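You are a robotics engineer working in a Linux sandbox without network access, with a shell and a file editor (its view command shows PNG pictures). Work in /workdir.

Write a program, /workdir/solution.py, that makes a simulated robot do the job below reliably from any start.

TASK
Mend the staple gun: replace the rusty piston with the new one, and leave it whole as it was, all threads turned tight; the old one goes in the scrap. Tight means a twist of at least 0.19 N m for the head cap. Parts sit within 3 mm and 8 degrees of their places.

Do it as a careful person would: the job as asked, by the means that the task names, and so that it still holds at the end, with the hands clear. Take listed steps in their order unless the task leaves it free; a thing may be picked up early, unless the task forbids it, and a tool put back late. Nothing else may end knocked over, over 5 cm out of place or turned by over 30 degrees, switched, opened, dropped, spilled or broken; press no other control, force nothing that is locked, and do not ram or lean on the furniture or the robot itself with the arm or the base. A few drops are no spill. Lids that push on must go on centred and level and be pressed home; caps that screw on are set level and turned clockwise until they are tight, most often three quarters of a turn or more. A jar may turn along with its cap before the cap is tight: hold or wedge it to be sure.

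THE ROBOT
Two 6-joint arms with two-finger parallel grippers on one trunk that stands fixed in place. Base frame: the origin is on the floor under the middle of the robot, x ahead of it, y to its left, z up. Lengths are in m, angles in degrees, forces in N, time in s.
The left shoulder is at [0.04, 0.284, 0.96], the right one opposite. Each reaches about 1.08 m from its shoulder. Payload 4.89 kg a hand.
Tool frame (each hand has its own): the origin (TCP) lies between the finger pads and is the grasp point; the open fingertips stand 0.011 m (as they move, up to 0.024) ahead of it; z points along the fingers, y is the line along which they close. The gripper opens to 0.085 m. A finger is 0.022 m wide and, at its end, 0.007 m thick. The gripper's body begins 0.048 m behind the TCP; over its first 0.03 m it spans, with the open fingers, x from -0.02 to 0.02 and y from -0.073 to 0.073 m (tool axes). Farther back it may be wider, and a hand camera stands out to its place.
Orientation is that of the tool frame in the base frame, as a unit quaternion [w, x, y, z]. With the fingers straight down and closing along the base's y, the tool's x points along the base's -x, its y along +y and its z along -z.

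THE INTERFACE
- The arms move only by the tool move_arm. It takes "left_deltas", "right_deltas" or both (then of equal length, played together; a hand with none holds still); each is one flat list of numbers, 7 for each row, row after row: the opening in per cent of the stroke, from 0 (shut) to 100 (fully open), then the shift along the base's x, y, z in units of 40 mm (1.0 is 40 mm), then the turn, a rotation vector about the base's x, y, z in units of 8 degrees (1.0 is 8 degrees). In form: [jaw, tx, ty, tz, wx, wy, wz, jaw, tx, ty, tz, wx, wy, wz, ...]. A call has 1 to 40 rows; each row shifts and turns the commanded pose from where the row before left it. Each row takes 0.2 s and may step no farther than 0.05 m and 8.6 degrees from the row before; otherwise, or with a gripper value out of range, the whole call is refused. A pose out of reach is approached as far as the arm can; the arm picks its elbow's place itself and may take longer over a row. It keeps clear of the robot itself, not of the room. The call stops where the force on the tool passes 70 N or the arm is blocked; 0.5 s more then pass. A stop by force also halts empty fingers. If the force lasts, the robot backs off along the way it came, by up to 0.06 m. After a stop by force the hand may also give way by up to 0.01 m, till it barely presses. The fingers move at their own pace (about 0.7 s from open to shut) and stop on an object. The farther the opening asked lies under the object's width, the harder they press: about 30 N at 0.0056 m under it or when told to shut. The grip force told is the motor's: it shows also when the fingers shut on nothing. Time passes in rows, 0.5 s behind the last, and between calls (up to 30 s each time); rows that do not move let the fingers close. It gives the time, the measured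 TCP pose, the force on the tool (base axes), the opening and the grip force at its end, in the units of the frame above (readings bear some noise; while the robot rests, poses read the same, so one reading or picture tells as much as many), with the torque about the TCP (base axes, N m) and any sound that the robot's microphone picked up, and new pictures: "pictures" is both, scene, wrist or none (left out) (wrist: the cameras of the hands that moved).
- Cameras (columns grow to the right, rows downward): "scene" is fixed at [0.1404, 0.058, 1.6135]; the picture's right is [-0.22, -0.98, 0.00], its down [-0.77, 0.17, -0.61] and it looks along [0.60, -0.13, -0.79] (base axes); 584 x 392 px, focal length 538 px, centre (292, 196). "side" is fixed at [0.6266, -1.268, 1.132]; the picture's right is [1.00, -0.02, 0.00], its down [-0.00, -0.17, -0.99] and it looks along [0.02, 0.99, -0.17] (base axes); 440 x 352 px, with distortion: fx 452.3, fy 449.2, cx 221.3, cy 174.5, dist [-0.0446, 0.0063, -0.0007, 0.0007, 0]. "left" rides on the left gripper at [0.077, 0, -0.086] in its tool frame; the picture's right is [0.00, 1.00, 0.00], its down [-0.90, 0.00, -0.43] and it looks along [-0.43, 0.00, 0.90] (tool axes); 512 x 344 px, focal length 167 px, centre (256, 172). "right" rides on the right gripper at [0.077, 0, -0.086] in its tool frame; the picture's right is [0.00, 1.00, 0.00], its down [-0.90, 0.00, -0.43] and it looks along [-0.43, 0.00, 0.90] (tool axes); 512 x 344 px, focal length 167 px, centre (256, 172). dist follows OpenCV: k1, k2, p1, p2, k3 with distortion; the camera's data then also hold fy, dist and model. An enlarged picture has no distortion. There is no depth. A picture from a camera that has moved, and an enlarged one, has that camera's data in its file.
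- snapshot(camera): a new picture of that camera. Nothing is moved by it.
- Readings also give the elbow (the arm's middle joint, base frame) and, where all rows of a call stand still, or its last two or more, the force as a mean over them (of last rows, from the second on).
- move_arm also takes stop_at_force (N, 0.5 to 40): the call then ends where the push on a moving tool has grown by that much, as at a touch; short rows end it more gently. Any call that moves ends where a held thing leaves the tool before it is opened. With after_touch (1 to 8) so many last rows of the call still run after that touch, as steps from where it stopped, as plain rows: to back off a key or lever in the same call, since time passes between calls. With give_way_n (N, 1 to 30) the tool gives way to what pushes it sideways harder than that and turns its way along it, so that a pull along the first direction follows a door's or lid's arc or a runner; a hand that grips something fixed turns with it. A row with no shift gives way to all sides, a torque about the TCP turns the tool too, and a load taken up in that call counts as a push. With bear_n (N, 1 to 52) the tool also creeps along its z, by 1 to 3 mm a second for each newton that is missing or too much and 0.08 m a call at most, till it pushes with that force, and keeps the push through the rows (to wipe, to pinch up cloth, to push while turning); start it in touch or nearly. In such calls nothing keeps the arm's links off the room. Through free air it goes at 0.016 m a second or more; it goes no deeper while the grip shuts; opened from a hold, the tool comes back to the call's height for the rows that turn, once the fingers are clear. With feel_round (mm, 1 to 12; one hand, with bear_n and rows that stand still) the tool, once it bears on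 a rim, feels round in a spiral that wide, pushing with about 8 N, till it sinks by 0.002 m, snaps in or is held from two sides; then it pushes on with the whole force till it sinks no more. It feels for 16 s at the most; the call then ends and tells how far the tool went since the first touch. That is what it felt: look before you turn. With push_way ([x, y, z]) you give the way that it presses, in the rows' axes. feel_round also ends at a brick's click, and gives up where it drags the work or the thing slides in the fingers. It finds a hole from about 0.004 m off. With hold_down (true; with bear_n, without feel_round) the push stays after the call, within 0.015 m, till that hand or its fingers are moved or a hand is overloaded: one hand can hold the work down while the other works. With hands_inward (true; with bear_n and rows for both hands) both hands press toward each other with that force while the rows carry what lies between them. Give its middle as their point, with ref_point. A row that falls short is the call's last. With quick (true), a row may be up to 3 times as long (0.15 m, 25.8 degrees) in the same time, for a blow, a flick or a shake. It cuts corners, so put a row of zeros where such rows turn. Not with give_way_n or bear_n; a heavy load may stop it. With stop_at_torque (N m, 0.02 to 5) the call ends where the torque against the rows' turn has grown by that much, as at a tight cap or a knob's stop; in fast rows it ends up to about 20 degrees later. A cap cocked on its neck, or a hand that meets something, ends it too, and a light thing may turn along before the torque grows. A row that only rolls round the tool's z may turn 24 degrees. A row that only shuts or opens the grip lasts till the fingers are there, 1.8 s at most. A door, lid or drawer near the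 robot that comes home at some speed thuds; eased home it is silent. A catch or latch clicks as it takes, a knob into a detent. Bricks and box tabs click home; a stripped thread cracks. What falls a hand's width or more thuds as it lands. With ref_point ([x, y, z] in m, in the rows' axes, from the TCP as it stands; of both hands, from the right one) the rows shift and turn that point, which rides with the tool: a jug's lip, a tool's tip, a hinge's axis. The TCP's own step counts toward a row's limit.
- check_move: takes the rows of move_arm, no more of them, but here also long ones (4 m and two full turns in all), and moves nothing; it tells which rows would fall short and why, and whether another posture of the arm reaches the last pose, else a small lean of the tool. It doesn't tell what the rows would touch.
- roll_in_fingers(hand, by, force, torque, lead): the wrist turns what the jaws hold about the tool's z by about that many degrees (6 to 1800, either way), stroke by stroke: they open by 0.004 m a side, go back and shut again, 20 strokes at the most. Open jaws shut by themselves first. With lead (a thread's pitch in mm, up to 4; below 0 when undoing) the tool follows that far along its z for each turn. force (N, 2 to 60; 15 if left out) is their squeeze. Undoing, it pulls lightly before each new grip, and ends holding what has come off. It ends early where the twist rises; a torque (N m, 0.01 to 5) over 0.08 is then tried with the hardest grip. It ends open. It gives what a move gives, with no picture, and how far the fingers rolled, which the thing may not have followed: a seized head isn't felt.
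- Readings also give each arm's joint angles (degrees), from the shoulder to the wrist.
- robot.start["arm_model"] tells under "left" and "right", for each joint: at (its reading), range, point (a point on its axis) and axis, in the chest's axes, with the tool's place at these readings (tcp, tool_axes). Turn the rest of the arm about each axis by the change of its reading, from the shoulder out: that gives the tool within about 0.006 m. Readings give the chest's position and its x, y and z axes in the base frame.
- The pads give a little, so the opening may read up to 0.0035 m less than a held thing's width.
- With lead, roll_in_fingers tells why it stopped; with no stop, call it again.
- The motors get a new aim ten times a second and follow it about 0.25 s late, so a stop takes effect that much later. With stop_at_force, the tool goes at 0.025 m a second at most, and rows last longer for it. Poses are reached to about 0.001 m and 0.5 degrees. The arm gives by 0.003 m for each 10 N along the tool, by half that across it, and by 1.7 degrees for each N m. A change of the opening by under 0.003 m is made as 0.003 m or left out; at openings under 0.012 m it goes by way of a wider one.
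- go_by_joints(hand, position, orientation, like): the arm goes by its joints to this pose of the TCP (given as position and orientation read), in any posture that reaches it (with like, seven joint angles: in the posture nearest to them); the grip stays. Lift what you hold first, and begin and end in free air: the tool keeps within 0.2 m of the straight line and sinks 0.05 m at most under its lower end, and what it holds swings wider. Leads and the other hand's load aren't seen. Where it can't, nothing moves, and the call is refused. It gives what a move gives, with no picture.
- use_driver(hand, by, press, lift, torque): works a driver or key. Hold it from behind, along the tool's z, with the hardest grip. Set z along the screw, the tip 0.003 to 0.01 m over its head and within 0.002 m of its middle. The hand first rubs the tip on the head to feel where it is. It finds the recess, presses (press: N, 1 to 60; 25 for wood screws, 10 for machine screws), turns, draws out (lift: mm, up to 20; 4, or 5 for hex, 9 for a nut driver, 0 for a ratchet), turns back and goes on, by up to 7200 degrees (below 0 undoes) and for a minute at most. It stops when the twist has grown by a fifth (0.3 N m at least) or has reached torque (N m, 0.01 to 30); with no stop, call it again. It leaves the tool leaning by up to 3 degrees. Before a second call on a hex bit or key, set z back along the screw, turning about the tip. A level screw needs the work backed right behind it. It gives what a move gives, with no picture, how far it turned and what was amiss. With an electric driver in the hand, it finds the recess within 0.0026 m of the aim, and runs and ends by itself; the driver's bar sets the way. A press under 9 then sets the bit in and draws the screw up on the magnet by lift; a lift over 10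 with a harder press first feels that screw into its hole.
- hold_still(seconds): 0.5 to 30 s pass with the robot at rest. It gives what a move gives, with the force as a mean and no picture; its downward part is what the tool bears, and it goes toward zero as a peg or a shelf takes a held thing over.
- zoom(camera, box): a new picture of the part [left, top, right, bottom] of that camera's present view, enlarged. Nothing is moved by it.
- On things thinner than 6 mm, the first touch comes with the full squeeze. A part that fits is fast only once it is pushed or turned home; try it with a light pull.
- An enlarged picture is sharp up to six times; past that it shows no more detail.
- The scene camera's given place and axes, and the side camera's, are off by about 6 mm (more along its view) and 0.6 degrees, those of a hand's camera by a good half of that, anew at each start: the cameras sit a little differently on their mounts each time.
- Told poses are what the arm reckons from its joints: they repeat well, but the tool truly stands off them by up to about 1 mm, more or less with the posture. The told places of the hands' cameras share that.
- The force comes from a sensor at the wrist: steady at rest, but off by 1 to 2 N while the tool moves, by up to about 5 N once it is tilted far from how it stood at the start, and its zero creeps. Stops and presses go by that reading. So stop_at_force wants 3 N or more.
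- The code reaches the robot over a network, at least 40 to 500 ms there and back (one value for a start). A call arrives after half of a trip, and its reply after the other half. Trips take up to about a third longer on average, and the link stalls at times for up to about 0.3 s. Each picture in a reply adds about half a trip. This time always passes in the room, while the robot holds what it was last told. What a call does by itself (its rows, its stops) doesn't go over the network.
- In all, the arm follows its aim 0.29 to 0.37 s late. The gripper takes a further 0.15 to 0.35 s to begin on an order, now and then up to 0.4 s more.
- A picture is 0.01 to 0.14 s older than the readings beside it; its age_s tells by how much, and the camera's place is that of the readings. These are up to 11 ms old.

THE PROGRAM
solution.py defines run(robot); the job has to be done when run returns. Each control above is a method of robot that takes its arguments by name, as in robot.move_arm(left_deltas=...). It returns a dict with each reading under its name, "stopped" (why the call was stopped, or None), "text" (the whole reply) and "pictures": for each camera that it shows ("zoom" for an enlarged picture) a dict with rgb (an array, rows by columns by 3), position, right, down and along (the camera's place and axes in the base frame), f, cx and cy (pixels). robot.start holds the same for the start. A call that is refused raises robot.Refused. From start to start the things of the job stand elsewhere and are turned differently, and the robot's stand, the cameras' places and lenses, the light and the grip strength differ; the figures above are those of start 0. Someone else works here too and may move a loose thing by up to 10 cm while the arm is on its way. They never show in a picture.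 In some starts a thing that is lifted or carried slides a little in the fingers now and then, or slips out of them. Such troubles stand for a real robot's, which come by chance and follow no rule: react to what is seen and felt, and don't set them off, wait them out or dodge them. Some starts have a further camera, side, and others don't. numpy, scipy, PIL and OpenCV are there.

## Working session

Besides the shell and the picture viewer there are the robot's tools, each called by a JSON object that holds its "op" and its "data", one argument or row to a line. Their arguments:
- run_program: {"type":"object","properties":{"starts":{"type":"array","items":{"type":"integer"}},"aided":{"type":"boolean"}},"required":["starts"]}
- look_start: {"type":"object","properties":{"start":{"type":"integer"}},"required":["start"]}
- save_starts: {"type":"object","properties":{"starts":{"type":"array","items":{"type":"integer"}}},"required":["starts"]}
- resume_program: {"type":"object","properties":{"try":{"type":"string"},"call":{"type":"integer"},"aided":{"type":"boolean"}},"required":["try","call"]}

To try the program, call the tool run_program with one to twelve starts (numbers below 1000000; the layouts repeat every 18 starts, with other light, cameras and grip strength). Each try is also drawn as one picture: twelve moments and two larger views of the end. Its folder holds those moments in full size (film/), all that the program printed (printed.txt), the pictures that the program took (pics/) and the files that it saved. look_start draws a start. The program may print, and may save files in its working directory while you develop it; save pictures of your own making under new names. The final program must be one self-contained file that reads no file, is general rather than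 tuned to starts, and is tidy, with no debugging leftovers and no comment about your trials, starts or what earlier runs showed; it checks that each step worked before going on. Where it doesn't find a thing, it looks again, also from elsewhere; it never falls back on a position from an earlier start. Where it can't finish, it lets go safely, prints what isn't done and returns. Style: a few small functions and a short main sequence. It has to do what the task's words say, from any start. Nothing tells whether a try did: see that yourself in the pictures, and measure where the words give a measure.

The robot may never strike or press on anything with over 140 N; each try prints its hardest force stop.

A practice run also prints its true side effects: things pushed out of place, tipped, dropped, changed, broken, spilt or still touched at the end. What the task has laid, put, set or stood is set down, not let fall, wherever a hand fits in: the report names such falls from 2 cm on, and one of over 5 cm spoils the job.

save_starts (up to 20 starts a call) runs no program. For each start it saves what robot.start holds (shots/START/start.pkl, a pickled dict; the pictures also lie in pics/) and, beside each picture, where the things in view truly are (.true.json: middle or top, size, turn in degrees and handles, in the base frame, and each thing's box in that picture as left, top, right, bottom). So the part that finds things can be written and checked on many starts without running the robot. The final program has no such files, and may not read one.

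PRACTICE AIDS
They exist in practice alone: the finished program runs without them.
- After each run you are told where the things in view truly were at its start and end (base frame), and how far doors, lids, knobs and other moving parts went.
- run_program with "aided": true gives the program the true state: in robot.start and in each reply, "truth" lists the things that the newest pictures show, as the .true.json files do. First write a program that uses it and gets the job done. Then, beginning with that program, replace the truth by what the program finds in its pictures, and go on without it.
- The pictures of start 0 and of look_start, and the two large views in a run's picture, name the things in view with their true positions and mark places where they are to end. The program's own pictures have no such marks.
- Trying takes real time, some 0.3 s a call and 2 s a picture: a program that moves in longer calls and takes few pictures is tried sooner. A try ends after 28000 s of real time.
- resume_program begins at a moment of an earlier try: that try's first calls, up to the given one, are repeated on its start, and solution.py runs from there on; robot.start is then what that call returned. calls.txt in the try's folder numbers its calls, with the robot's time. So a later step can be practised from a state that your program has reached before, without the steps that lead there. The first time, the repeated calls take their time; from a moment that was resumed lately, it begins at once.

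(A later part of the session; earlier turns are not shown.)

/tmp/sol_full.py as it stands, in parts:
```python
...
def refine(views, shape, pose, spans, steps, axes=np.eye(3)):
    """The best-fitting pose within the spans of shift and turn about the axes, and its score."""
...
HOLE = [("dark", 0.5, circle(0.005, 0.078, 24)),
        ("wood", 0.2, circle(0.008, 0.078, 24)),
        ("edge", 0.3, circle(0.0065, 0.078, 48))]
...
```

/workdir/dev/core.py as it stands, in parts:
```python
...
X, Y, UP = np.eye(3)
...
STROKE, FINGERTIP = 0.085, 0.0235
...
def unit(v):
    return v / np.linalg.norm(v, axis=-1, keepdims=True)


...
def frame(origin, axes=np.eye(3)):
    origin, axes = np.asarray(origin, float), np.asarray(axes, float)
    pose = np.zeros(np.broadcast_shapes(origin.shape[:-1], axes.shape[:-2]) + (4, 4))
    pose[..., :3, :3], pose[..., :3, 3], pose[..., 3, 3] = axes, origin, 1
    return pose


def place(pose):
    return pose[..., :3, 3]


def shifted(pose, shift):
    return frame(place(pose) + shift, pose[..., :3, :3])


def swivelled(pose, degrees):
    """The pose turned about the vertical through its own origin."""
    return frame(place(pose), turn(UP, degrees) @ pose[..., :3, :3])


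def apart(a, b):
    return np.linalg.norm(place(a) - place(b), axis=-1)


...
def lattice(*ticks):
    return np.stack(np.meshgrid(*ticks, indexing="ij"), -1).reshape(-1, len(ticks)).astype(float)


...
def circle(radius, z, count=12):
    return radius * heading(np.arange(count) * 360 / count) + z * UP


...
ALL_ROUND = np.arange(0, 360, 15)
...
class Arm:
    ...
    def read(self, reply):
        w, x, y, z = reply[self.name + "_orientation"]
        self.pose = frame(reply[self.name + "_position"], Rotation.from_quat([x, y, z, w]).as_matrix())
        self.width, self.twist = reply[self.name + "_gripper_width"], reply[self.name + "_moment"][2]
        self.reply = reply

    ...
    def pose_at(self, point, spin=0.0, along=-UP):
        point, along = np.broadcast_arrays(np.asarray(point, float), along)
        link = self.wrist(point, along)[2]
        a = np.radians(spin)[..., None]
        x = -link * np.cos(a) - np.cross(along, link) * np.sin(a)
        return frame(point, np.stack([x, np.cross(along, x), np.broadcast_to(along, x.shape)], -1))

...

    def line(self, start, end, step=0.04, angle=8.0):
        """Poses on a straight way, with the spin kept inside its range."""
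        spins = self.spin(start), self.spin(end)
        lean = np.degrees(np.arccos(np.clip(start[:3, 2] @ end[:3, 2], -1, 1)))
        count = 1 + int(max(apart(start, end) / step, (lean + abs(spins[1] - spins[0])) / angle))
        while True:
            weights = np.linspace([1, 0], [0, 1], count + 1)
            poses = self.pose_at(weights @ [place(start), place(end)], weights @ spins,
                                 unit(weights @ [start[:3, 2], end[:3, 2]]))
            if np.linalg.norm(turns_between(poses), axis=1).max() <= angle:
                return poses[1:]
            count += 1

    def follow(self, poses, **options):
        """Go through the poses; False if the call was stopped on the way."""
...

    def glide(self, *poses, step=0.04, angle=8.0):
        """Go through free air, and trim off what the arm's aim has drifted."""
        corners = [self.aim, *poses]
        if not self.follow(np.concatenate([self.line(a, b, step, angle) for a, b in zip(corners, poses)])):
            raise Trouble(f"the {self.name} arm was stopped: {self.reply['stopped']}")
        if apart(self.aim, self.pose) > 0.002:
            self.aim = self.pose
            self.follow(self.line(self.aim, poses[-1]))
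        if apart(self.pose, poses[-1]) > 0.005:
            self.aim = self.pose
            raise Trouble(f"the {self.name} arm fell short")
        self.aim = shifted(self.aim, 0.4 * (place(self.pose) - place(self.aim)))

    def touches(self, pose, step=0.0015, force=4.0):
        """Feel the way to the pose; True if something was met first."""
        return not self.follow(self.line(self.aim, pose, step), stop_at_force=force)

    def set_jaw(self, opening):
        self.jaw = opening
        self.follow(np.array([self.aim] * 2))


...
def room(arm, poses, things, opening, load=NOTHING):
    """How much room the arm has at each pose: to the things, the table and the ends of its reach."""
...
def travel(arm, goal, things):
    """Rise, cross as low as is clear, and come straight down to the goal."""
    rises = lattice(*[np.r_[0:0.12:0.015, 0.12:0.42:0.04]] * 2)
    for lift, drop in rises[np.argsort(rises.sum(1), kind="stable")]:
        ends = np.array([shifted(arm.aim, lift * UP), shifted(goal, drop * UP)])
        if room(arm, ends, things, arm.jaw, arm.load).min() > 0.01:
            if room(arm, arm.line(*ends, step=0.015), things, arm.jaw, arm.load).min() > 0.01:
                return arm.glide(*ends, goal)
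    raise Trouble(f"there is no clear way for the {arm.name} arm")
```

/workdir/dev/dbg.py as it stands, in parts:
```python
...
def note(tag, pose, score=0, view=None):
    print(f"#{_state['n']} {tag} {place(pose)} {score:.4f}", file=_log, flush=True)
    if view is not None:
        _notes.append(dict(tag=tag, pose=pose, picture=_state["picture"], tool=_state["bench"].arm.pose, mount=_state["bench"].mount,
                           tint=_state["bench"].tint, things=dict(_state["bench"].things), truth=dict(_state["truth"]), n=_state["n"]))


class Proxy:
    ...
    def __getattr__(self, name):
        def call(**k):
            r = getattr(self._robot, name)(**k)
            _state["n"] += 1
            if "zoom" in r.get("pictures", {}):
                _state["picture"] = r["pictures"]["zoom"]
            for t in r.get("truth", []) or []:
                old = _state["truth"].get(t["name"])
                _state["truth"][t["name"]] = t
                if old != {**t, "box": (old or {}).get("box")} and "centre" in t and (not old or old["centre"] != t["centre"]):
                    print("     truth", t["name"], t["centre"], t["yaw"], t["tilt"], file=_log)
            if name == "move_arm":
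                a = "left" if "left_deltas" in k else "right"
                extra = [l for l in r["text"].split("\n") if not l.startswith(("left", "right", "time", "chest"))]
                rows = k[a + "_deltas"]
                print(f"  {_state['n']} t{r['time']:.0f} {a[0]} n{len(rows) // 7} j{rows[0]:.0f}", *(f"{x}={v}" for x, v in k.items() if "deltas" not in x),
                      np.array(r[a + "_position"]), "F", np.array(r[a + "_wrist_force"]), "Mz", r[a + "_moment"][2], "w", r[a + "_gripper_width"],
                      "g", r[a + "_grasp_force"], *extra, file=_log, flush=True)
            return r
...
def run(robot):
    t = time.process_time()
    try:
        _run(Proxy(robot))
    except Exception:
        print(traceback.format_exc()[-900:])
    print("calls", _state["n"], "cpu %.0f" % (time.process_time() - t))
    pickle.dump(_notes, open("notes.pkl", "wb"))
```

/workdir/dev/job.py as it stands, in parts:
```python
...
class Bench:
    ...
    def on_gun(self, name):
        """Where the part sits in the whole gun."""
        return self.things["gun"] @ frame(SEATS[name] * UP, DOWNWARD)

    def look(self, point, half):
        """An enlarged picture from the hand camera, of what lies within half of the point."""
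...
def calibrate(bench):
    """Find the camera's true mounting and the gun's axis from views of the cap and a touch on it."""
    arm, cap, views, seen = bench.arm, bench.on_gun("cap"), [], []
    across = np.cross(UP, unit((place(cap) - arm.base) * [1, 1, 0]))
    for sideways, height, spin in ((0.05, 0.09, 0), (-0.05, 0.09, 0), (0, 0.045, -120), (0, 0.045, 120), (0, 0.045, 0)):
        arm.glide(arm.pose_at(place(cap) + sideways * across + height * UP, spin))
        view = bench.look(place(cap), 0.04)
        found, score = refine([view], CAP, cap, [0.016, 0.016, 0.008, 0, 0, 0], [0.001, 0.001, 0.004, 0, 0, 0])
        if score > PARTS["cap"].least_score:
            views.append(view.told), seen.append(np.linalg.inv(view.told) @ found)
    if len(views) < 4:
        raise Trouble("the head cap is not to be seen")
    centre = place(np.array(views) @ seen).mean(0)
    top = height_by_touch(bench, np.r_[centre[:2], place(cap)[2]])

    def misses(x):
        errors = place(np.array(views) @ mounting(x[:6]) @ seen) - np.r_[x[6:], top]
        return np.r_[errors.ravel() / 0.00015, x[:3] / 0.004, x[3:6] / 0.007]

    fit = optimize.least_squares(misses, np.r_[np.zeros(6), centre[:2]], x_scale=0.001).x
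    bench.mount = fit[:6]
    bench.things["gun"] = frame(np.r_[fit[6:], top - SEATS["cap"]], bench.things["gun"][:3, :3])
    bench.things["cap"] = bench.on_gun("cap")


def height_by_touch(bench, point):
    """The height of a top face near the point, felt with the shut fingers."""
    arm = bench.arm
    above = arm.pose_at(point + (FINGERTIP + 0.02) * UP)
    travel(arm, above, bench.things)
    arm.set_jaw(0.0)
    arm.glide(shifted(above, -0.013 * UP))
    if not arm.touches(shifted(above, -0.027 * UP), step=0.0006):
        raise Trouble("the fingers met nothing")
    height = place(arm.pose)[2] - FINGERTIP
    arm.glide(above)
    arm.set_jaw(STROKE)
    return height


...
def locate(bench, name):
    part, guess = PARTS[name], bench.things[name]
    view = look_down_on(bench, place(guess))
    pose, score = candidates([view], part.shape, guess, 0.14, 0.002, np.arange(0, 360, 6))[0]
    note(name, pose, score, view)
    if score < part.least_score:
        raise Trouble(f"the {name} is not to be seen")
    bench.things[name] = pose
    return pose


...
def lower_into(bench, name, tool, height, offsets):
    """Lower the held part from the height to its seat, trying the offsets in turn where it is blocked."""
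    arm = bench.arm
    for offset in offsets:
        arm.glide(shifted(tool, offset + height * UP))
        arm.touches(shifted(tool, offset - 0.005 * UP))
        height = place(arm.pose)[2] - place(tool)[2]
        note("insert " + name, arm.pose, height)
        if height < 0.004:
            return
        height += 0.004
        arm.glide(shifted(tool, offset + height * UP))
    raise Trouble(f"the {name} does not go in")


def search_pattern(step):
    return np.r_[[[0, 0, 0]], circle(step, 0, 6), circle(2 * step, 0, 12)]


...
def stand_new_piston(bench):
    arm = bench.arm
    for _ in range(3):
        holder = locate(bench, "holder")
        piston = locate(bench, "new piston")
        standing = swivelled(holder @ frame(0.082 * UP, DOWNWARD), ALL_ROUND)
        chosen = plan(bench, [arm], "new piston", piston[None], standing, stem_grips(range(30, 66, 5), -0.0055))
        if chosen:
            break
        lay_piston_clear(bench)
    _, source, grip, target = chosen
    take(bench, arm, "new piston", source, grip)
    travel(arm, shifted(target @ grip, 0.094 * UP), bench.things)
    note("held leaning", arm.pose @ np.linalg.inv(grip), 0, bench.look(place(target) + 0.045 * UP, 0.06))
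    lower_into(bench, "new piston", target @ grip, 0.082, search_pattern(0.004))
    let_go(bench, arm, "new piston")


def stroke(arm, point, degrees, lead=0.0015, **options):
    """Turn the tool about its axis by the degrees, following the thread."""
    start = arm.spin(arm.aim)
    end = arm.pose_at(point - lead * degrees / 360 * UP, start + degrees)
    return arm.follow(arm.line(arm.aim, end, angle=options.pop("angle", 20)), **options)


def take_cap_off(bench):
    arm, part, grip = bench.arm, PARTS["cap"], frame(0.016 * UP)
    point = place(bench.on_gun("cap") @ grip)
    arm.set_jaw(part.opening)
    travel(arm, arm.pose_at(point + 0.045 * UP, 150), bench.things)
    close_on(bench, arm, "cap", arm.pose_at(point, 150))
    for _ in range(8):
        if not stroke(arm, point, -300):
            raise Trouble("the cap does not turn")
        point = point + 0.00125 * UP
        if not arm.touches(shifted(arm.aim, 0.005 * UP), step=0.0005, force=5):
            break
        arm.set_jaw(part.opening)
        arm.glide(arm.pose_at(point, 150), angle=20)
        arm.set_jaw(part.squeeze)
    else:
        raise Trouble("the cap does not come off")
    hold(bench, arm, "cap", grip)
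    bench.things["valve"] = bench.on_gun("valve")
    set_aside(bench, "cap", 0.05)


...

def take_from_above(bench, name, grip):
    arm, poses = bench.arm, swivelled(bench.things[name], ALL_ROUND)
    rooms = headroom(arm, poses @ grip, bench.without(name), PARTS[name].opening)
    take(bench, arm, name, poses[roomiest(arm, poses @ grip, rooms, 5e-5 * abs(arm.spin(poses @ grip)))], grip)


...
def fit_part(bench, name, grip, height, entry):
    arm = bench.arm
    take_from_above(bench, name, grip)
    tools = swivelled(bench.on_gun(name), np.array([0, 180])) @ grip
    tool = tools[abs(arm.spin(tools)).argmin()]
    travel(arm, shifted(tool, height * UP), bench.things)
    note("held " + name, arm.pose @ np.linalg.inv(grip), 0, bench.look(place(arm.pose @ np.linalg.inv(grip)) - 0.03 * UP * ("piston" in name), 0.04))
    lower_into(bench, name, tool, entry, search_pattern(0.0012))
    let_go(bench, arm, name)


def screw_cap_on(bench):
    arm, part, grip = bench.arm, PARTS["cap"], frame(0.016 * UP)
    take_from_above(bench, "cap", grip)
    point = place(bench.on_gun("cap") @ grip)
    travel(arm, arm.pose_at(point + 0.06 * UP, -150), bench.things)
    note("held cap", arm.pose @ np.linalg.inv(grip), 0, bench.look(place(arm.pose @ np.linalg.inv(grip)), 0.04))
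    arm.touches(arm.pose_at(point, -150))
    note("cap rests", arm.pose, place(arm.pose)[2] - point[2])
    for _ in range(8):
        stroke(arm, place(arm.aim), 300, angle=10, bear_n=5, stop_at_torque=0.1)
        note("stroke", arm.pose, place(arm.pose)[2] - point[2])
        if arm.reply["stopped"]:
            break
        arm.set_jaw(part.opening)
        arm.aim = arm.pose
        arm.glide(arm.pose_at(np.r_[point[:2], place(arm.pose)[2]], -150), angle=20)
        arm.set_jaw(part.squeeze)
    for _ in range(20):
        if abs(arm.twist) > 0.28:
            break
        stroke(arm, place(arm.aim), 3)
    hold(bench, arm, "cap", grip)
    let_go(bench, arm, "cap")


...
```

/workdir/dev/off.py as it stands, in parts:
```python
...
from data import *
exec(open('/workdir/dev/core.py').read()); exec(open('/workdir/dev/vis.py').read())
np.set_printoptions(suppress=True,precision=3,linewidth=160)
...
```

```bash
cd /workdir; python3 - <<'E'
s=open('dev/core.py').read()
s=s.replace('''    def line(self, start, end, step=0.04, angle=8.0):''','''    def line(self, start, end, step=0.04, roll=20.0):''')
s=s.replace('''        count = 1 + int(max(apart(start, end) / step, (lean + abs(spins[1] - spins[0])) / angle))''','''        angle = roll if lean < 0.01 else min(roll, 8.0)
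        count = 1 + int(max(apart(start, end) / step, (lean + abs(spins[1] - spins[0])) / angle))''')
s=s.replace('''    def glide(self, *poses, step=0.04, angle=8.0):''','''    def glide(self, *poses):''')
s=s.replace("self.line(a, b, step, angle) for a, b","self.line(a, b) for a, b")
s=s.replace('''        return not self.follow(self.line(self.aim, pose, step), stop_at_force=force)
''','''        way = unit(place(pose) - place(self.aim))
        if self.follow(self.line(self.aim, pose, step), stop_at_force=force):
            return False
        self.aim = shifted(pose, way * (way @ (place(self.pose) - place(pose))))
        return True
''')
s=s.replace('''        self.jaw = opening
        self.follow(np.array([self.aim] * 2))''','''        if opening != self.jaw:
            self.jaw = opening
            self.follow(np.array([self.aim] * 2))''')
s=s.replace("room(arm, arm.line(*ends, step=0.015), things","room(arm, arm.line(*ends, 0.015, 8.0), things")
open('dev/core.py','w').write(s)
s=open('dev/job.py').read()
s=s.replace(", angle=20)",")").replace('angle=options.pop("angle", 20)','roll=options.pop("roll", 20)').replace("angle=10,","roll=10,")
s=s.replace('''    bench.things[name] = pose
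    return pose
''','''    if name == "holder":
        pose, score = refine([view], HOLE, pose, [0.005, 0.005, 0, 0, 0, 0], [0.001] * 6)
        note("hole", pose, score)
    bench.things[name] = pose
    return pose
''')
s=s.replace('''    for offset in offsets:
        arm.glide(shifted(tool, offset + height * UP))
        arm.touches(shifted(tool, offset - 0.005 * UP))
        height = place(arm.pose)[2] - place(tool)[2]
        note("insert " + name, arm.pose, height)
        if height < 0.004:
            return
        height += 0.004
        arm.glide(shifted(tool, offset + height * UP))
''','''    for *offset, twist in offsets:
        seat = swivelled(shifted(tool, offset), twist)
        arm.glide(shifted(seat, height * UP))
        arm.touches(shifted(seat, -0.005 * UP), step=0.002)
        height = place(arm.pose)[2] - place(tool)[2]
        note("insert " + name, arm.pose, height)
        if height < 0.004:
            return
        height += 0.005
        arm.glide(shifted(seat, height * UP))
''')
s=s.replace('''def search_pattern(step):
    return np.r_[[[0, 0, 0]], circle(step, 0, 6), circle(2 * step, 0, 12)]''','''def search_pattern(step, twists=()):
    shifts = np.r_[circle(step, 0, 6), circle(2 * step, 0, 12)]
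    return np.r_[lattice(0, 0, 0, [0, *twists]), np.c_[shifts, np.zeros(len(shifts))]]''')
s=s.replace('''    take_from_above(bench, name, grip)
    tools = swivelled(bench.on_gun(name)''','''    take_from_above(bench, name, grip)
    if "piston" in name:
        arm.glide(shifted(arm.aim, 0.1 * UP))
        note("lifted " + name, arm.pose @ np.linalg.inv(grip), 0, bench.look(place(arm.pose @ np.linalg.inv(grip)) - 0.03 * UP, 0.03))
    tools = swivelled(bench.on_gun(name)''')
s=s.replace('''search_pattern(0.0012))''','''search_pattern(0.0012, (15, -15, 30, -30) if "piston" in name else ()))''')
s=s.replace('''    arm, poses = bench.arm, swivelled(bench.things[name], ALL_ROUND)
''','''    arm, poses = bench.arm, swivelled(bench.things[name], np.array([90, 270]) if name == "new piston" else ALL_ROUND)
''')
s=s.replace("bench.look(place(target) + 0.045 * UP, 0.06)","bench.look(place(target) + 0.055 * UP, 0.06)")
s=s.replace("shifted(target @ grip, 0.094 * UP)","shifted(target @ grip, 0.092 * UP)")
open('dev/job.py','w').write(s)
s=open('dev/dbg.py').read()
s=s.replace('''                    print("     truth", t["name"], t["centre"], t["yaw"], t["tilt"], file=_log)''','''                    a = min(("left", "right"), key=lambda a: np.linalg.norm(np.subtract(r.get(a + "_position", [9, 9, 9]), t["centre"])))
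                    rel = ""
                    if a + "_position" in r and np.linalg.norm(np.subtract(r[a + "_position"], t["centre"])) < 0.09:
                        w, x, y, z = r[a + "_orientation"]
                        rel = np.round(Rotation.from_quat([x, y, z, w]).inv().apply(np.subtract(t["centre"], r[a + "_position"])) * 1000, 1)
                    print("     truth", t["name"], t["centre"], t["yaw"], t["tilt"], rel, file=_log)''')
s=s.replace('''extra = [l for l''','''extra = [l.replace("the force on the tool changed by as much as was asked; the commanded pose now lies on the row's line, as far along as the tool got", "touch") for l''')
open('dev/dbg.py','w').write(s)
E
./mk
```

```text
(no output)
```

{"op": "run_program", "data": {
  "starts": [1,2,3,4,5,6,7,8,9,13,15,17],
  "aided": true
}}

```text
start 1: the program ran to its end; ended at 5 s after 2 calls; force stops 0; side effects: none; picture: runs/017_start1/film.png
truly, at the start (base frame, m): new piston middle [0.433, -0.258, 0.75], turned -35.0 degrees; head cap middle [0.508, -0.36, 0.907], turned -90.0 degrees; scrap top [0.537, -0.747, 0.744], turned -62.0 degrees; piston holder middle [0.626, -0.207, 0.779], turned -76.0 degrees
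truly, at the end (base frame, m): new piston middle [0.433, -0.258, 0.75], turned -35.0 degrees; head cap middle [0.508, -0.36, 0.907], turned -90.0 degrees; scrap top [0.537, -0.747, 0.744], turned -62.0 degrees
^^
  File "solution.py", line 248, in travel
    return arm.glide(*ends, goal)
           ~~~~~~~~~^^^^^^^^^^^^^
  File "solution.py", line 154, in glide
    if not self.follow(np.concatenate([self.line(a, b) for a, b in zip(corners, poses)])):
           ~~~~~~~~~~~^^^^^^^^^^^^^^^^^^^^^^^^^^^^^^^^^^^^^^^^^^^^^^^^^^^^^^^^^^^^^^^^^^^
  File "solution.py", line 145, in follow
    self.read(self.robot.move_arm(**{self.name + "_deltas": rows.ravel().tolist()}, **options))
              ~~~~~~~~~~~~~~~~~~~^^^^^^^^^^^^^^^^^^^^^^^^^^^^^^^^^^^^^^^^^^^^^^^^^^^^^^^^^^^^^
  File "solution.py", line 853, in call
    r = getattr(self._robot, name)(**k)
    return self._answer()
           ~~~~~~~~~~~~^^
Refused: row 2 steps farther than a row can; nothing moved

calls 1 cpu 0

start 2: the program ran to its end; ended at 21 s after 15 calls; force stops 0; side effects: none; picture: runs/017_start2/film.png
truly, at the start (base frame, m): new piston middle [0.67, 0.285, 0.75], turned 113.0 degrees; head cap middle [0.72, 0.14, 0.907], turned -45.0 degrees; scrap top [0.989, -0.082, 0.744], turned -45.0 degrees; piston holder middle [0.532, 0.201, 0.779], turned -83.0 degrees
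truly, at the end (base frame, m): new piston middle [0.67, 0.285, 0.75], turned 113.0 degrees; head cap middle [0.72, 0.14, 0.907], turned -45.0 degrees; scrap top [0.989, -0.082, 0.744], turned -45.0 degrees; piston holder middle [0.532, 0.201, 0.779], turned -83.0 degrees; leaflet middle [1.051, 0.213, 0.873], turned -35.0 degrees; scrap tray middle [0.989, -0.082, 0.755], turned -45.0 degrees
ys * across + height * UP, spin))
    ~~~~~~~~~^^^^^^^^^^^^^^^^^^^^^^^^^^^^^^^^^^^^^^^^^^^^^^^^^^^^^^^^^^^^^^^^^
  File "solution.py", line 154, in glide
    if not self.follow(np.concatenate([self.line(a, b) for a, b in zip(corners, poses)])):
           ~~~~~~~~~~~^^^^^^^^^^^^^^^^^^^^^^^^^^^^^^^^^^^^^^^^^^^^^^^^^^^^^^^^^^^^^^^^^^^
  File "solution.py", line 145, in follow
    self.read(self.robot.move_arm(**{self.name + "_deltas": rows.ravel().tolist()}, **options))
              ~~~~~~~~~~~~~~~~~~~^^^^^^^^^^^^^^^^^^^^^^^^^^^^^^^^^^^^^^^^^^^^^^^^^^^^^^^^^^^^^
  File "solution.py", line 853, in call
    r = getattr(self._robot, name)(**k)
    return self._answer()
           ~~~~~~~~~~~~^^
Refused: row 1 steps farther than a row can; nothing moved

calls 14 cpu 1

start 3: the program ran to its end; ended at 14 s after 15 calls; force stops 0; side effects: none; picture: runs/017_start3/film.png
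truly, at the start (base frame, m): new piston middle [0.742, 0.083, 0.75], turned -171.0 degrees; head cap middle [0.649, -0.001, 0.907], turned -45.0 degrees; scrap top [0.887, -0.27, 0.744], turned -12.0 degrees; piston holder middle [0.641, 0.2, 0.779], turned -37.0 degrees; leaflet middle [0.86, 0.248, 0.873], turned -58.0 degrees
truly, at the end (base frame, m): new piston middle [0.742, 0.083, 0.75], turned -171.0 degrees; head cap middle [0.649, -0.001, 0.907], turned -45.0 degrees; scrap top [0.887, -0.27, 0.744], turned -12.0 degrees; piston holder middle [0.641, 0.2, 0.779], turned -37.0 degrees; leaflet middle [0.86, 0.248, 0.873], turned -58.0 degrees; scrap tray middle [0.887, -0.27, 0.755], turned -12.0 degrees
ys * across + height * UP, spin))
    ~~~~~~~~~^^^^^^^^^^^^^^^^^^^^^^^^^^^^^^^^^^^^^^^^^^^^^^^^^^^^^^^^^^^^^^^^^
  File "solution.py", line 154, in glide
    if not self.follow(np.concatenate([self.line(a, b) for a, b in zip(corners, poses)])):
           ~~~~~~~~~~~^^^^^^^^^^^^^^^^^^^^^^^^^^^^^^^^^^^^^^^^^^^^^^^^^^^^^^^^^^^^^^^^^^^
  File "solution.py", line 145, in follow
    self.read(self.robot.move_arm(**{self.name + "_deltas": rows.ravel().tolist()}, **options))
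              ~~~~~~~~~~~~~~~~~~~^^^^^^^^^^^^^^^^^^^^^^^^^^^^^^^^^^^^^^^^^^^^^^^^^^^^^^^^^^^^^
  File "solution.py", line 853, in call
    r = getattr(self._robot, name)(**k)
    return self._answer()
           ~~~~~~~~~~~~^^
Refused: row 1 steps farther than a row can; nothing moved

calls 14 cpu 1

start 4: the program ran to its end; ended at 16 s after 15 calls; force stops 0; side effects: none; picture: runs/017_start4/film.png
truly, at the start (base frame, m): new piston middle [0.672, -0.125, 0.753], turned -99.0 degrees; head cap middle [0.649, -0.001, 0.907], turned -45.0 degrees; scrap top [0.815, -0.23, 0.744], turned -57.0 degrees; piston holder middle [0.602, 0.187, 0.779], turned -77.0 degrees
truly, at the end (base frame, m): new piston middle [0.672, -0.125, 0.753], turned -99.0 degrees; head cap middle [0.649, -0.001, 0.907], turned -45.0 degrees; scrap top [0.815, -0.23, 0.744], turned -57.0 degrees; leaflet middle [0.944, 0.032, 0.873], turned -65.0 degrees; piston holder middle [0.602, 0.187, 0.779], turned -77.0 degrees; scrap tray middle [0.815, -0.23, 0.755], turned -57.0 degrees
ys * across + height * UP, spin))
    ~~~~~~~~~^^^^^^^^^^^^^^^^^^^^^^^^^^^^^^^^^^^^^^^^^^^^^^^^^^^^^^^^^^^^^^^^^
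  File "solution.py", line 154, in glide
    if not self.follow(np.concatenate([self.line(a, b) for a, b in zip(corners, poses)])):
           ~~~~~~~~~~~^^^^^^^^^^^^^^^^^^^^^^^^^^^^^^^^^^^^^^^^^^^^^^^^^^^^^^^^^^^^^^^^^^^
  File "solution.py", line 145, in follow
    self.read(self.robot.move_arm(**{self.name + "_deltas": rows.ravel().tolist()}, **options))
              ~~~~~~~~~~~~~~~~~~~^^^^^^^^^^^^^^^^^^^^^^^^^^^^^^^^^^^^^^^^^^^^^^^^^^^^^^^^^^^^^
  File "solution.py", line 853, in call
    r = getattr(self._robot, name)(**k)
    return self._answer()
           ~~~~~~~~~~~~^^
Refused: row 1 steps farther than a row can; nothing moved

calls 14 cpu 2

start 5: the program ran to its end; ended at 16 s after 15 calls; force stops 0; side effects: none; picture: runs/017_start5/film.png
truly, at the start (base frame, m): new piston middle [0.454, 0.097, 0.75], turned 42.0 degrees; head cap middle [0.649, -0.001, 0.907], turned -45.0 degrees; scrap top [0.867, -0.255, 0.744], turned -43.0 degrees; piston holder middle [0.484, 0.128, 0.779], turned -15.0 degrees
truly, at the end (base frame, m): new piston middle [0.454, 0.097, 0.75], turned 42.0 degrees; head cap middle [0.649, -0.001, 0.907], turned -45.0 degrees; scrap top [0.867, -0.255, 0.744], turned -43.0 degrees; leaflet middle [0.834, 0.058, 0.873], turned -40.0 degrees; piston holder middle [0.484, 0.128, 0.779], turned -15.0 degrees; scrap tray middle [0.867, -0.255, 0.755], turned -43.0 degrees
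ys * across + height * UP, spin))
    ~~~~~~~~~^^^^^^^^^^^^^^^^^^^^^^^^^^^^^^^^^^^^^^^^^^^^^^^^^^^^^^^^^^^^^^^^^
  File "solution.py", line 154, in glide
    if not self.follow(np.concatenate([self.line(a, b) for a, b in zip(corners, poses)])):
           ~~~~~~~~~~~^^^^^^^^^^^^^^^^^^^^^^^^^^^^^^^^^^^^^^^^^^^^^^^^^^^^^^^^^^^^^^^^^^^
  File "solution.py", line 145, in follow
    self.read(self.robot.move_arm(**{self.name + "_deltas": rows.ravel().tolist()}, **options))
              ~~~~~~~~~~~~~~~~~~~^^^^^^^^^^^^^^^^^^^^^^^^^^^^^^^^^^^^^^^^^^^^^^^^^^^^^^^^^^^^^
  File "solution.py", line 853, in call
    r = getattr(self._robot, name)(**k)
    return self._answer()
           ~~~~~~~~~~~~^^
Refused: row 1 steps farther than a row can; nothing moved

calls 14 cpu 2

start 6: the program ran to its end; ended at 18 s after 15 calls; force stops 0; side effects: none; picture: runs/017_start6/film.png
truly, at the start (base frame, m): new piston middle [0.666, 0.235, 0.75], turned 122.0 degrees; head cap middle [0.649, 0.14, 0.907], turned -45.0 degrees; scrap top [0.86, -0.124, 0.744], turned -21.0 degrees; scrap tray middle [0.86, -0.124, 0.755], turned -21.0 degrees
truly, at the end (base frame, m): new piston middle [0.666, 0.235, 0.75], turned 122.0 degrees; head cap middle [0.649, 0.14, 0.907], turned -45.0 degrees; scrap top [0.86, -0.124, 0.744], turned -21.0 degrees; piston holder middle [0.473, 0.163, 0.779], turned -46.0 degrees; leaflet middle [0.891, 0.343, 0.873], turned -29.0 degrees; scrap tray middle [0.86, -0.124, 0.755], turned -21.0 degrees
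ys * across + height * UP, spin))
    ~~~~~~~~~^^^^^^^^^^^^^^^^^^^^^^^^^^^^^^^^^^^^^^^^^^^^^^^^^^^^^^^^^^^^^^^^^
  File "solution.py", line 154, in glide
    if not self.follow(np.concatenate([self.line(a, b) for a, b in zip(corners, poses)])):
           ~~~~~~~~~~~^^^^^^^^^^^^^^^^^^^^^^^^^^^^^^^^^^^^^^^^^^^^^^^^^^^^^^^^^^^^^^^^^^^
  File "solution.py", line 145, in follow
    self.read(self.robot.move_arm(**{self.name + "_deltas": rows.ravel().tolist()}, **options))
              ~~~~~~~~~~~~~~~~~~~^^^^^^^^^^^^^^^^^^^^^^^^^^^^^^^^^^^^^^^^^^^^^^^^^^^^^^^^^^^^^
  File "solution.py", line 853, in call
    r = getattr(self._robot, name)(**k)
    return self._answer()
           ~~~~~~~~~~~~^^
Refused: row 1 steps farther than a row can; nothing moved

calls 14 cpu 1

start 7: the program ran to its end; ended at 17 s after 15 calls; force stops 0; side effects: none; picture: runs/017_start7/film.png
truly, at the start (base frame, m): new piston middle [0.508, 0.193, 0.75], turned -20.0 degrees; head cap middle [0.408, 0.19, 0.907], turned -90.0 degrees; scrap top [0.419, -0.198, 0.744], turned -65.0 degrees; scrap tray middle [0.419, -0.198, 0.755], turned -65.0 degrees; leaflet middle [0.734, 0.148, 0.873], turned -99.0 degrees
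truly, at the end (base frame, m): new piston middle [0.508, 0.193, 0.75], turned -20.0 degrees; head cap middle [0.408, 0.19, 0.907], turned -90.0 degrees; scrap top [0.419, -0.198, 0.744], turned -65.0 degrees; piston holder middle [0.302, 0.246, 0.779], turned -89.0 degrees; leaflet middle [0.734, 0.148, 0.873], turned -99.0 degrees; scrap tray middle [0.419, -0.198, 0.755], turned -65.0 degrees; brown swatch middle [0.373, -0.58, 0.756], turned -90.0 degrees
ys * across + height * UP, spin))
    ~~~~~~~~~^^^^^^^^^^^^^^^^^^^^^^^^^^^^^^^^^^^^^^^^^^^^^^^^^^^^^^^^^^^^^^^^^
  File "solution.py", line 154, in glide
    if not self.follow(np.concatenate([self.line(a, b) for a, b in zip(corners, poses)])):
           ~~~~~~~~~~~^^^^^^^^^^^^^^^^^^^^^^^^^^^^^^^^^^^^^^^^^^^^^^^^^^^^^^^^^^^^^^^^^^^
  File "solution.py", line 145, in follow
    self.read(self.robot.move_arm(**{self.name + "_deltas": rows.ravel().tolist()}, **options))
              ~~~~~~~~~~~~~~~~~~~^^^^^^^^^^^^^^^^^^^^^^^^^^^^^^^^^^^^^^^^^^^^^^^^^^^^^^^^^^^^^
  File "solution.py", line 853, in call
    r = getattr(self._robot, name)(**k)
    return self._answer()
           ~~~~~~~~~~~~^^
Refused: row 1 steps farther than a row can; nothing moved

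calls 14 cpu 1

start 8: the program ran to its end; ended at 16 s after 15 calls; force stops 0; side effects: none; picture: runs/017_start8/film.png
truly, at the start (base frame, m): new piston middle [0.719, -0.133, 0.75], turned 165.0 degrees; head cap middle [0.72, -0.001, 0.907], turned -45.0 degrees; scrap top [0.89, -0.257, 0.744], turned -68.0 degrees; piston holder middle [0.53, 0.075, 0.779], turned -73.0 degrees
truly, at the end (base frame, m): new piston middle [0.719, -0.133, 0.75], turned 165.0 degrees; head cap middle [0.72, -0.001, 0.907], turned -45.0 degrees; scrap top [0.89, -0.257, 0.744], turned -68.0 degrees; leaflet middle [0.941, 0.112, 0.873], turned -59.0 degrees; piston holder middle [0.53, 0.075, 0.779], turned -73.0 degrees; scrap tray middle [0.89, -0.257, 0.755], turned -68.0 degrees
ys * across + height * UP, spin))
    ~~~~~~~~~^^^^^^^^^^^^^^^^^^^^^^^^^^^^^^^^^^^^^^^^^^^^^^^^^^^^^^^^^^^^^^^^^
  File "solution.py", line 154, in glide
    if not self.follow(np.concatenate([self.line(a, b) for a, b in zip(corners, poses)])):
           ~~~~~~~~~~~^^^^^^^^^^^^^^^^^^^^^^^^^^^^^^^^^^^^^^^^^^^^^^^^^^^^^^^^^^^^^^^^^^^
  File "solution.py", line 145, in follow
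    self.read(self.robot.move_arm(**{self.name + "_deltas": rows.ravel().tolist()}, **options))
              ~~~~~~~~~~~~~~~~~~~^^^^^^^^^^^^^^^^^^^^^^^^^^^^^^^^^^^^^^^^^^^^^^^^^^^^^^^^^^^^^
  File "solution.py", line 853, in call
    r = getattr(self._robot, name)(**k)
    return self._answer()
           ~~~~~~~~~~~~^^
Refused: row 1 steps farther than a row can; nothing moved

calls 14 cpu 2

start 9: the program ran to its end; ended at 5 s after 2 calls; force stops 0; side effects: none; picture: runs/017_start9/film.png
truly, at the start (base frame, m): new piston middle [0.384, -0.182, 0.75], turned 146.0 degrees; head cap middle [0.458, -0.41, 0.907], turned -90.0 degrees; scrap top [0.48, -0.796, 0.744], turned -62.0 degrees; piston holder middle [0.481, -0.308, 0.779], turned -98.0 degrees; leaflet middle [0.639, -0.42, 0.873], turned -88.0 degrees
truly, at the end (base frame, m): new piston middle [0.384, -0.182, 0.75], turned 146.0 degrees; head cap middle [0.458, -0.41, 0.907], turned -90.0 degrees; scrap top [0.48, -0.796, 0.744], turned -62.0 degrees; piston holder middle [0.481, -0.308, 0.779], turned -98.0 degrees; leaflet middle [0.639, -0.42, 0.873], turned -88.0 degrees
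^^
  File "solution.py", line 248, in travel
    return arm.glide(*ends, goal)
           ~~~~~~~~~^^^^^^^^^^^^^
  File "solution.py", line 154, in glide
    if not self.follow(np.concatenate([self.line(a, b) for a, b in zip(corners, poses)])):
           ~~~~~~~~~~~^^^^^^^^^^^^^^^^^^^^^^^^^^^^^^^^^^^^^^^^^^^^^^^^^^^^^^^^^^^^^^^^^^^
  File "solution.py", line 145, in follow
    self.read(self.robot.move_arm(**{self.name + "_deltas": rows.ravel().tolist()}, **options))
              ~~~~~~~~~~~~~~~~~~~^^^^^^^^^^^^^^^^^^^^^^^^^^^^^^^^^^^^^^^^^^^^^^^^^^^^^^^^^^^^^
  File "solution.py", line 853, in call
    r = getattr(self._robot, name)(**k)
    return self._answer()
           ~~~~~~~~~~~~^^
Refused: row 2 steps farther than a row can; nothing moved

calls 1 cpu 0

start 13: the program ran to its end; ended at 21 s after 15 calls; force stops 0; side effects: none; picture: runs/017_start13/film.png
truly, at the start (base frame, m): new piston middle [0.687, 0.124, 0.753], turned 90.0 degrees; head cap middle [0.649, 0.069, 0.907], turned -45.0 degrees; scrap top [0.839, -0.17, 0.744], turned -49.0 degrees; piston holder middle [0.566, 0.25, 0.779], turned -39.0 degrees; scrap tray middle [0.839, -0.17, 0.755], turned -49.0 degrees
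truly, at the end (base frame, m): new piston middle [0.687, 0.124, 0.753], turned 90.0 degrees; head cap middle [0.649, 0.069, 0.907], turned -45.0 degrees; scrap top [0.839, -0.17, 0.744], turned -49.0 degrees; piston holder middle [0.566, 0.25, 0.779], turned -39.0 degrees; scrap tray middle [0.839, -0.17, 0.755], turned -49.0 degrees; leaflet middle [0.909, 0.255, 0.873], turned -44.0 degrees
ys * across + height * UP, spin))
    ~~~~~~~~~^^^^^^^^^^^^^^^^^^^^^^^^^^^^^^^^^^^^^^^^^^^^^^^^^^^^^^^^^^^^^^^^^
  File "solution.py", line 154, in glide
    if not self.follow(np.concatenate([self.line(a, b) for a, b in zip(corners, poses)])):
           ~~~~~~~~~~~^^^^^^^^^^^^^^^^^^^^^^^^^^^^^^^^^^^^^^^^^^^^^^^^^^^^^^^^^^^^^^^^^^^
  File "solution.py", line 145, in follow
    self.read(self.robot.move_arm(**{self.name + "_deltas": rows.ravel().tolist()}, **options))
              ~~~~~~~~~~~~~~~~~~~^^^^^^^^^^^^^^^^^^^^^^^^^^^^^^^^^^^^^^^^^^^^^^^^^^^^^^^^^^^^^
  File "solution.py", line 853, in call
    r = getattr(self._robot, name)(**k)
    return self._answer()
           ~~~~~~~~~~~~^^
Refused: row 1 steps farther than a row can; nothing moved

calls 14 cpu 1

start 15: the program ran to its end; ended at 13 s after 15 calls; force stops 0; side effects: none; picture: runs/017_start15/film.png
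truly, at the start (base frame, m): new piston middle [0.5, 0.078, 0.75], turned 69.0 degrees; head cap middle [0.649, -0.001, 0.907], turned -45.0 degrees; scrap top [0.91, -0.157, 0.744], turned -54.0 degrees; piston holder middle [0.504, 0.12, 0.779], turned -7.0 degrees
truly, at the end (base frame, m): new piston middle [0.5, 0.078, 0.75], turned 69.0 degrees; head cap middle [0.649, -0.001, 0.907], turned -45.0 degrees; scrap top [0.91, -0.157, 0.744], turned -54.0 degrees; piston holder middle [0.504, 0.12, 0.779], turned -7.0 degrees; leaflet middle [0.935, 0.089, 0.873], turned -45.0 degrees; scrap tray middle [0.91, -0.157, 0.755], turned -54.0 degrees
ys * across + height * UP, spin))
    ~~~~~~~~~^^^^^^^^^^^^^^^^^^^^^^^^^^^^^^^^^^^^^^^^^^^^^^^^^^^^^^^^^^^^^^^^^
  File "solution.py", line 154, in glide
    if not self.follow(np.concatenate([self.line(a, b) for a, b in zip(corners, poses)])):
           ~~~~~~~~~~~^^^^^^^^^^^^^^^^^^^^^^^^^^^^^^^^^^^^^^^^^^^^^^^^^^^^^^^^^^^^^^^^^^^
  File "solution.py", line 145, in follow
    self.read(self.robot.move_arm(**{self.name + "_deltas": rows.ravel().tolist()}, **options))
              ~~~~~~~~~~~~~~~~~~~^^^^^^^^^^^^^^^^^^^^^^^^^^^^^^^^^^^^^^^^^^^^^^^^^^^^^^^^^^^^^
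  File "solution.py", line 853, in call
    r = getattr(self._robot, name)(**k)
    return self._answer()
           ~~~~~~~~~~~~^^
Refused: row 1 steps farther than a row can; nothing moved

calls 14 cpu 1

start 17: the program ran to its end; ended at 20 s after 15 calls; force stops 0; side effects: none; picture: runs/017_start17/film.png
truly, at the start (base frame, m): new piston middle [0.332, -0.291, 0.75], turned -62.0 degrees; head cap middle [0.408, -0.41, 0.907], turned -90.0 degrees; scrap top [0.397, -0.71, 0.744], turned -94.0 degrees; leaflet middle [0.723, -0.596, 0.873], turned -72.0 degrees; scrap tray middle [0.397, -0.71, 0.755], turned -94.0 degrees
truly, at the end (base frame, m): new piston middle [0.332, -0.291, 0.75], turned -62.0 degrees; head cap middle [0.408, -0.41, 0.907], turned -90.0 degrees; scrap top [0.397, -0.71, 0.744], turned -94.0 degrees; piston holder middle [0.514, -0.289, 0.779], turned -78.0 degrees; scrap tray middle [0.397, -0.71, 0.755], turned -94.0 degrees; leaflet middle [0.723, -0.596, 0.873], turned -72.0 degrees
ys * across + height * UP, spin))
    ~~~~~~~~~^^^^^^^^^^^^^^^^^^^^^^^^^^^^^^^^^^^^^^^^^^^^^^^^^^^^^^^^^^^^^^^^^
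  File "solution.py", line 154, in glide
    if not self.follow(np.concatenate([self.line(a, b) for a, b in zip(corners, poses)])):
           ~~~~~~~~~~~^^^^^^^^^^^^^^^^^^^^^^^^^^^^^^^^^^^^^^^^^^^^^^^^^^^^^^^^^^^^^^^^^^^
  File "solution.py", line 145, in follow
    self.read(self.robot.move_arm(**{self.name + "_deltas": rows.ravel().tolist()}, **options))
              ~~~~~~~~~~~~~~~~~~~^^^^^^^^^^^^^^^^^^^^^^^^^^^^^^^^^^^^^^^^^^^^^^^^^^^^^^^^^^^^^
  File "solution.py", line 853, in call
    r = getattr(self._robot, name)(**k)
    return self._answer()
           ~~~~~~~~~~~~^^
Refused: row 1 steps farther than a row can; nothing moved

calls 14 cpu 1
```

```bash
cd /workdir; python3 - <<'E'
s=open('dev/core.py').read()
s=s.replace("angle = roll if lean < 0.01 else min(roll, 8.0)","angle = roll if lean < 0.01 and apart(start, end) < 0.002 else min(roll, 8.0)")
open('dev/core.py','w').write(s)
s=open('dev/job.py').read()
s=s.replace("((0.05, 0.09, 0), (-0.05, 0.09, 0), (0, 0.045, -120), (0, 0.045, 120), (0, 0.045, 0)):\n        arm.glide(arm.pose_at(place(cap) + sideways * across + height * UP, spin))",
"((0.05, 0.09, 0), (-0.05, 0.09, 0), (0, 0.045, 0), (0, 0.045, -120), (0, 0.045, 120)):\n        arm.glide(arm.pose_at(place(cap) + sideways * across + height * UP, spin))")
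s=s.replace("above = arm.pose_at(point + (FINGERTIP + 0.02) * UP)","above = frame(point + (FINGERTIP + 0.02) * UP, arm.aim[:3, :3])")
open('dev/job.py','w').write(s)
s=open('dev/dbg.py').read()
s=s.replace("print(traceback.format_exc()[-900:])","print(traceback.format_exc(), file=_log, flush=True); print('CRASH', traceback.format_exc().splitlines()[-1][:150])")
open('dev/dbg.py','w').write(s)
E
grep -n "angle = roll" dev/core.py; grep -n "0.045, -120\|above = " dev/job.py; ./mk
```

```text
129:        angle = roll if lean < 0.01 and apart(start, end) < 0.002 else min(roll, 8.0)
105:    for sideways, height, spin in ((0.05, 0.09, 0), (-0.05, 0.09, 0), (0, 0.045, 0), (0, 0.045, -120), (0, 0.045, 120)):
129:    above = frame(point + (FINGERTIP + 0.02) * UP, arm.aim[:3, :3])
```

{"op": "run_program", "data": {
  "starts": [1,5],
  "aided": true
}}

```text
start 1: the program ran to its end; ended at 415 s after 152 calls; force stops 0; side effects: none; picture: runs/018_start1/film.png
truly, at the start (base frame, m): new piston middle [0.433, -0.258, 0.75], turned -35.0 degrees; head cap middle [0.508, -0.36, 0.907], turned -90.0 degrees; scrap top [0.537, -0.747, 0.744], turned -62.0 degrees; piston holder middle [0.626, -0.207, 0.779], turned -76.0 degrees
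truly, at the end (base frame, m): new piston middle [0.507, -0.36, 0.855], turned -93.0 degrees; head cap middle [0.508, -0.36, 0.907], turned 5.0 degrees; rusty piston middle [0.525, -0.731, 0.754], turned -152.0 degrees; scrap top [0.537, -0.747, 0.744], turned -62.0 degrees
calls 152 cpu 7

start 5: the program ran to its end; ended at 41 s after 28 calls; force stops 0; side effects: none; picture: runs/018_start5/film.png
truly, at the start (base frame, m): new piston middle [0.454, 0.097, 0.75], turned 42.0 degrees; head cap middle [0.649, -0.001, 0.907], turned -45.0 degrees; scrap top [0.867, -0.255, 0.744], turned -43.0 degrees; piston holder middle [0.484, 0.128, 0.779], turned -15.0 degrees
truly, at the end (base frame, m): new piston middle [0.454, 0.097, 0.75], turned 42.0 degrees; head cap middle [0.649, -0.001, 0.907], turned -45.0 degrees; scrap top [0.867, -0.255, 0.744], turned -43.0 degrees; piston holder middle [0.484, 0.128, 0.779], turned -15.0 degrees; leaflet middle [0.834, 0.058, 0.873], turned -40.0 degrees
Not done: the holder is not to be seen
calls 28 cpu 5
```

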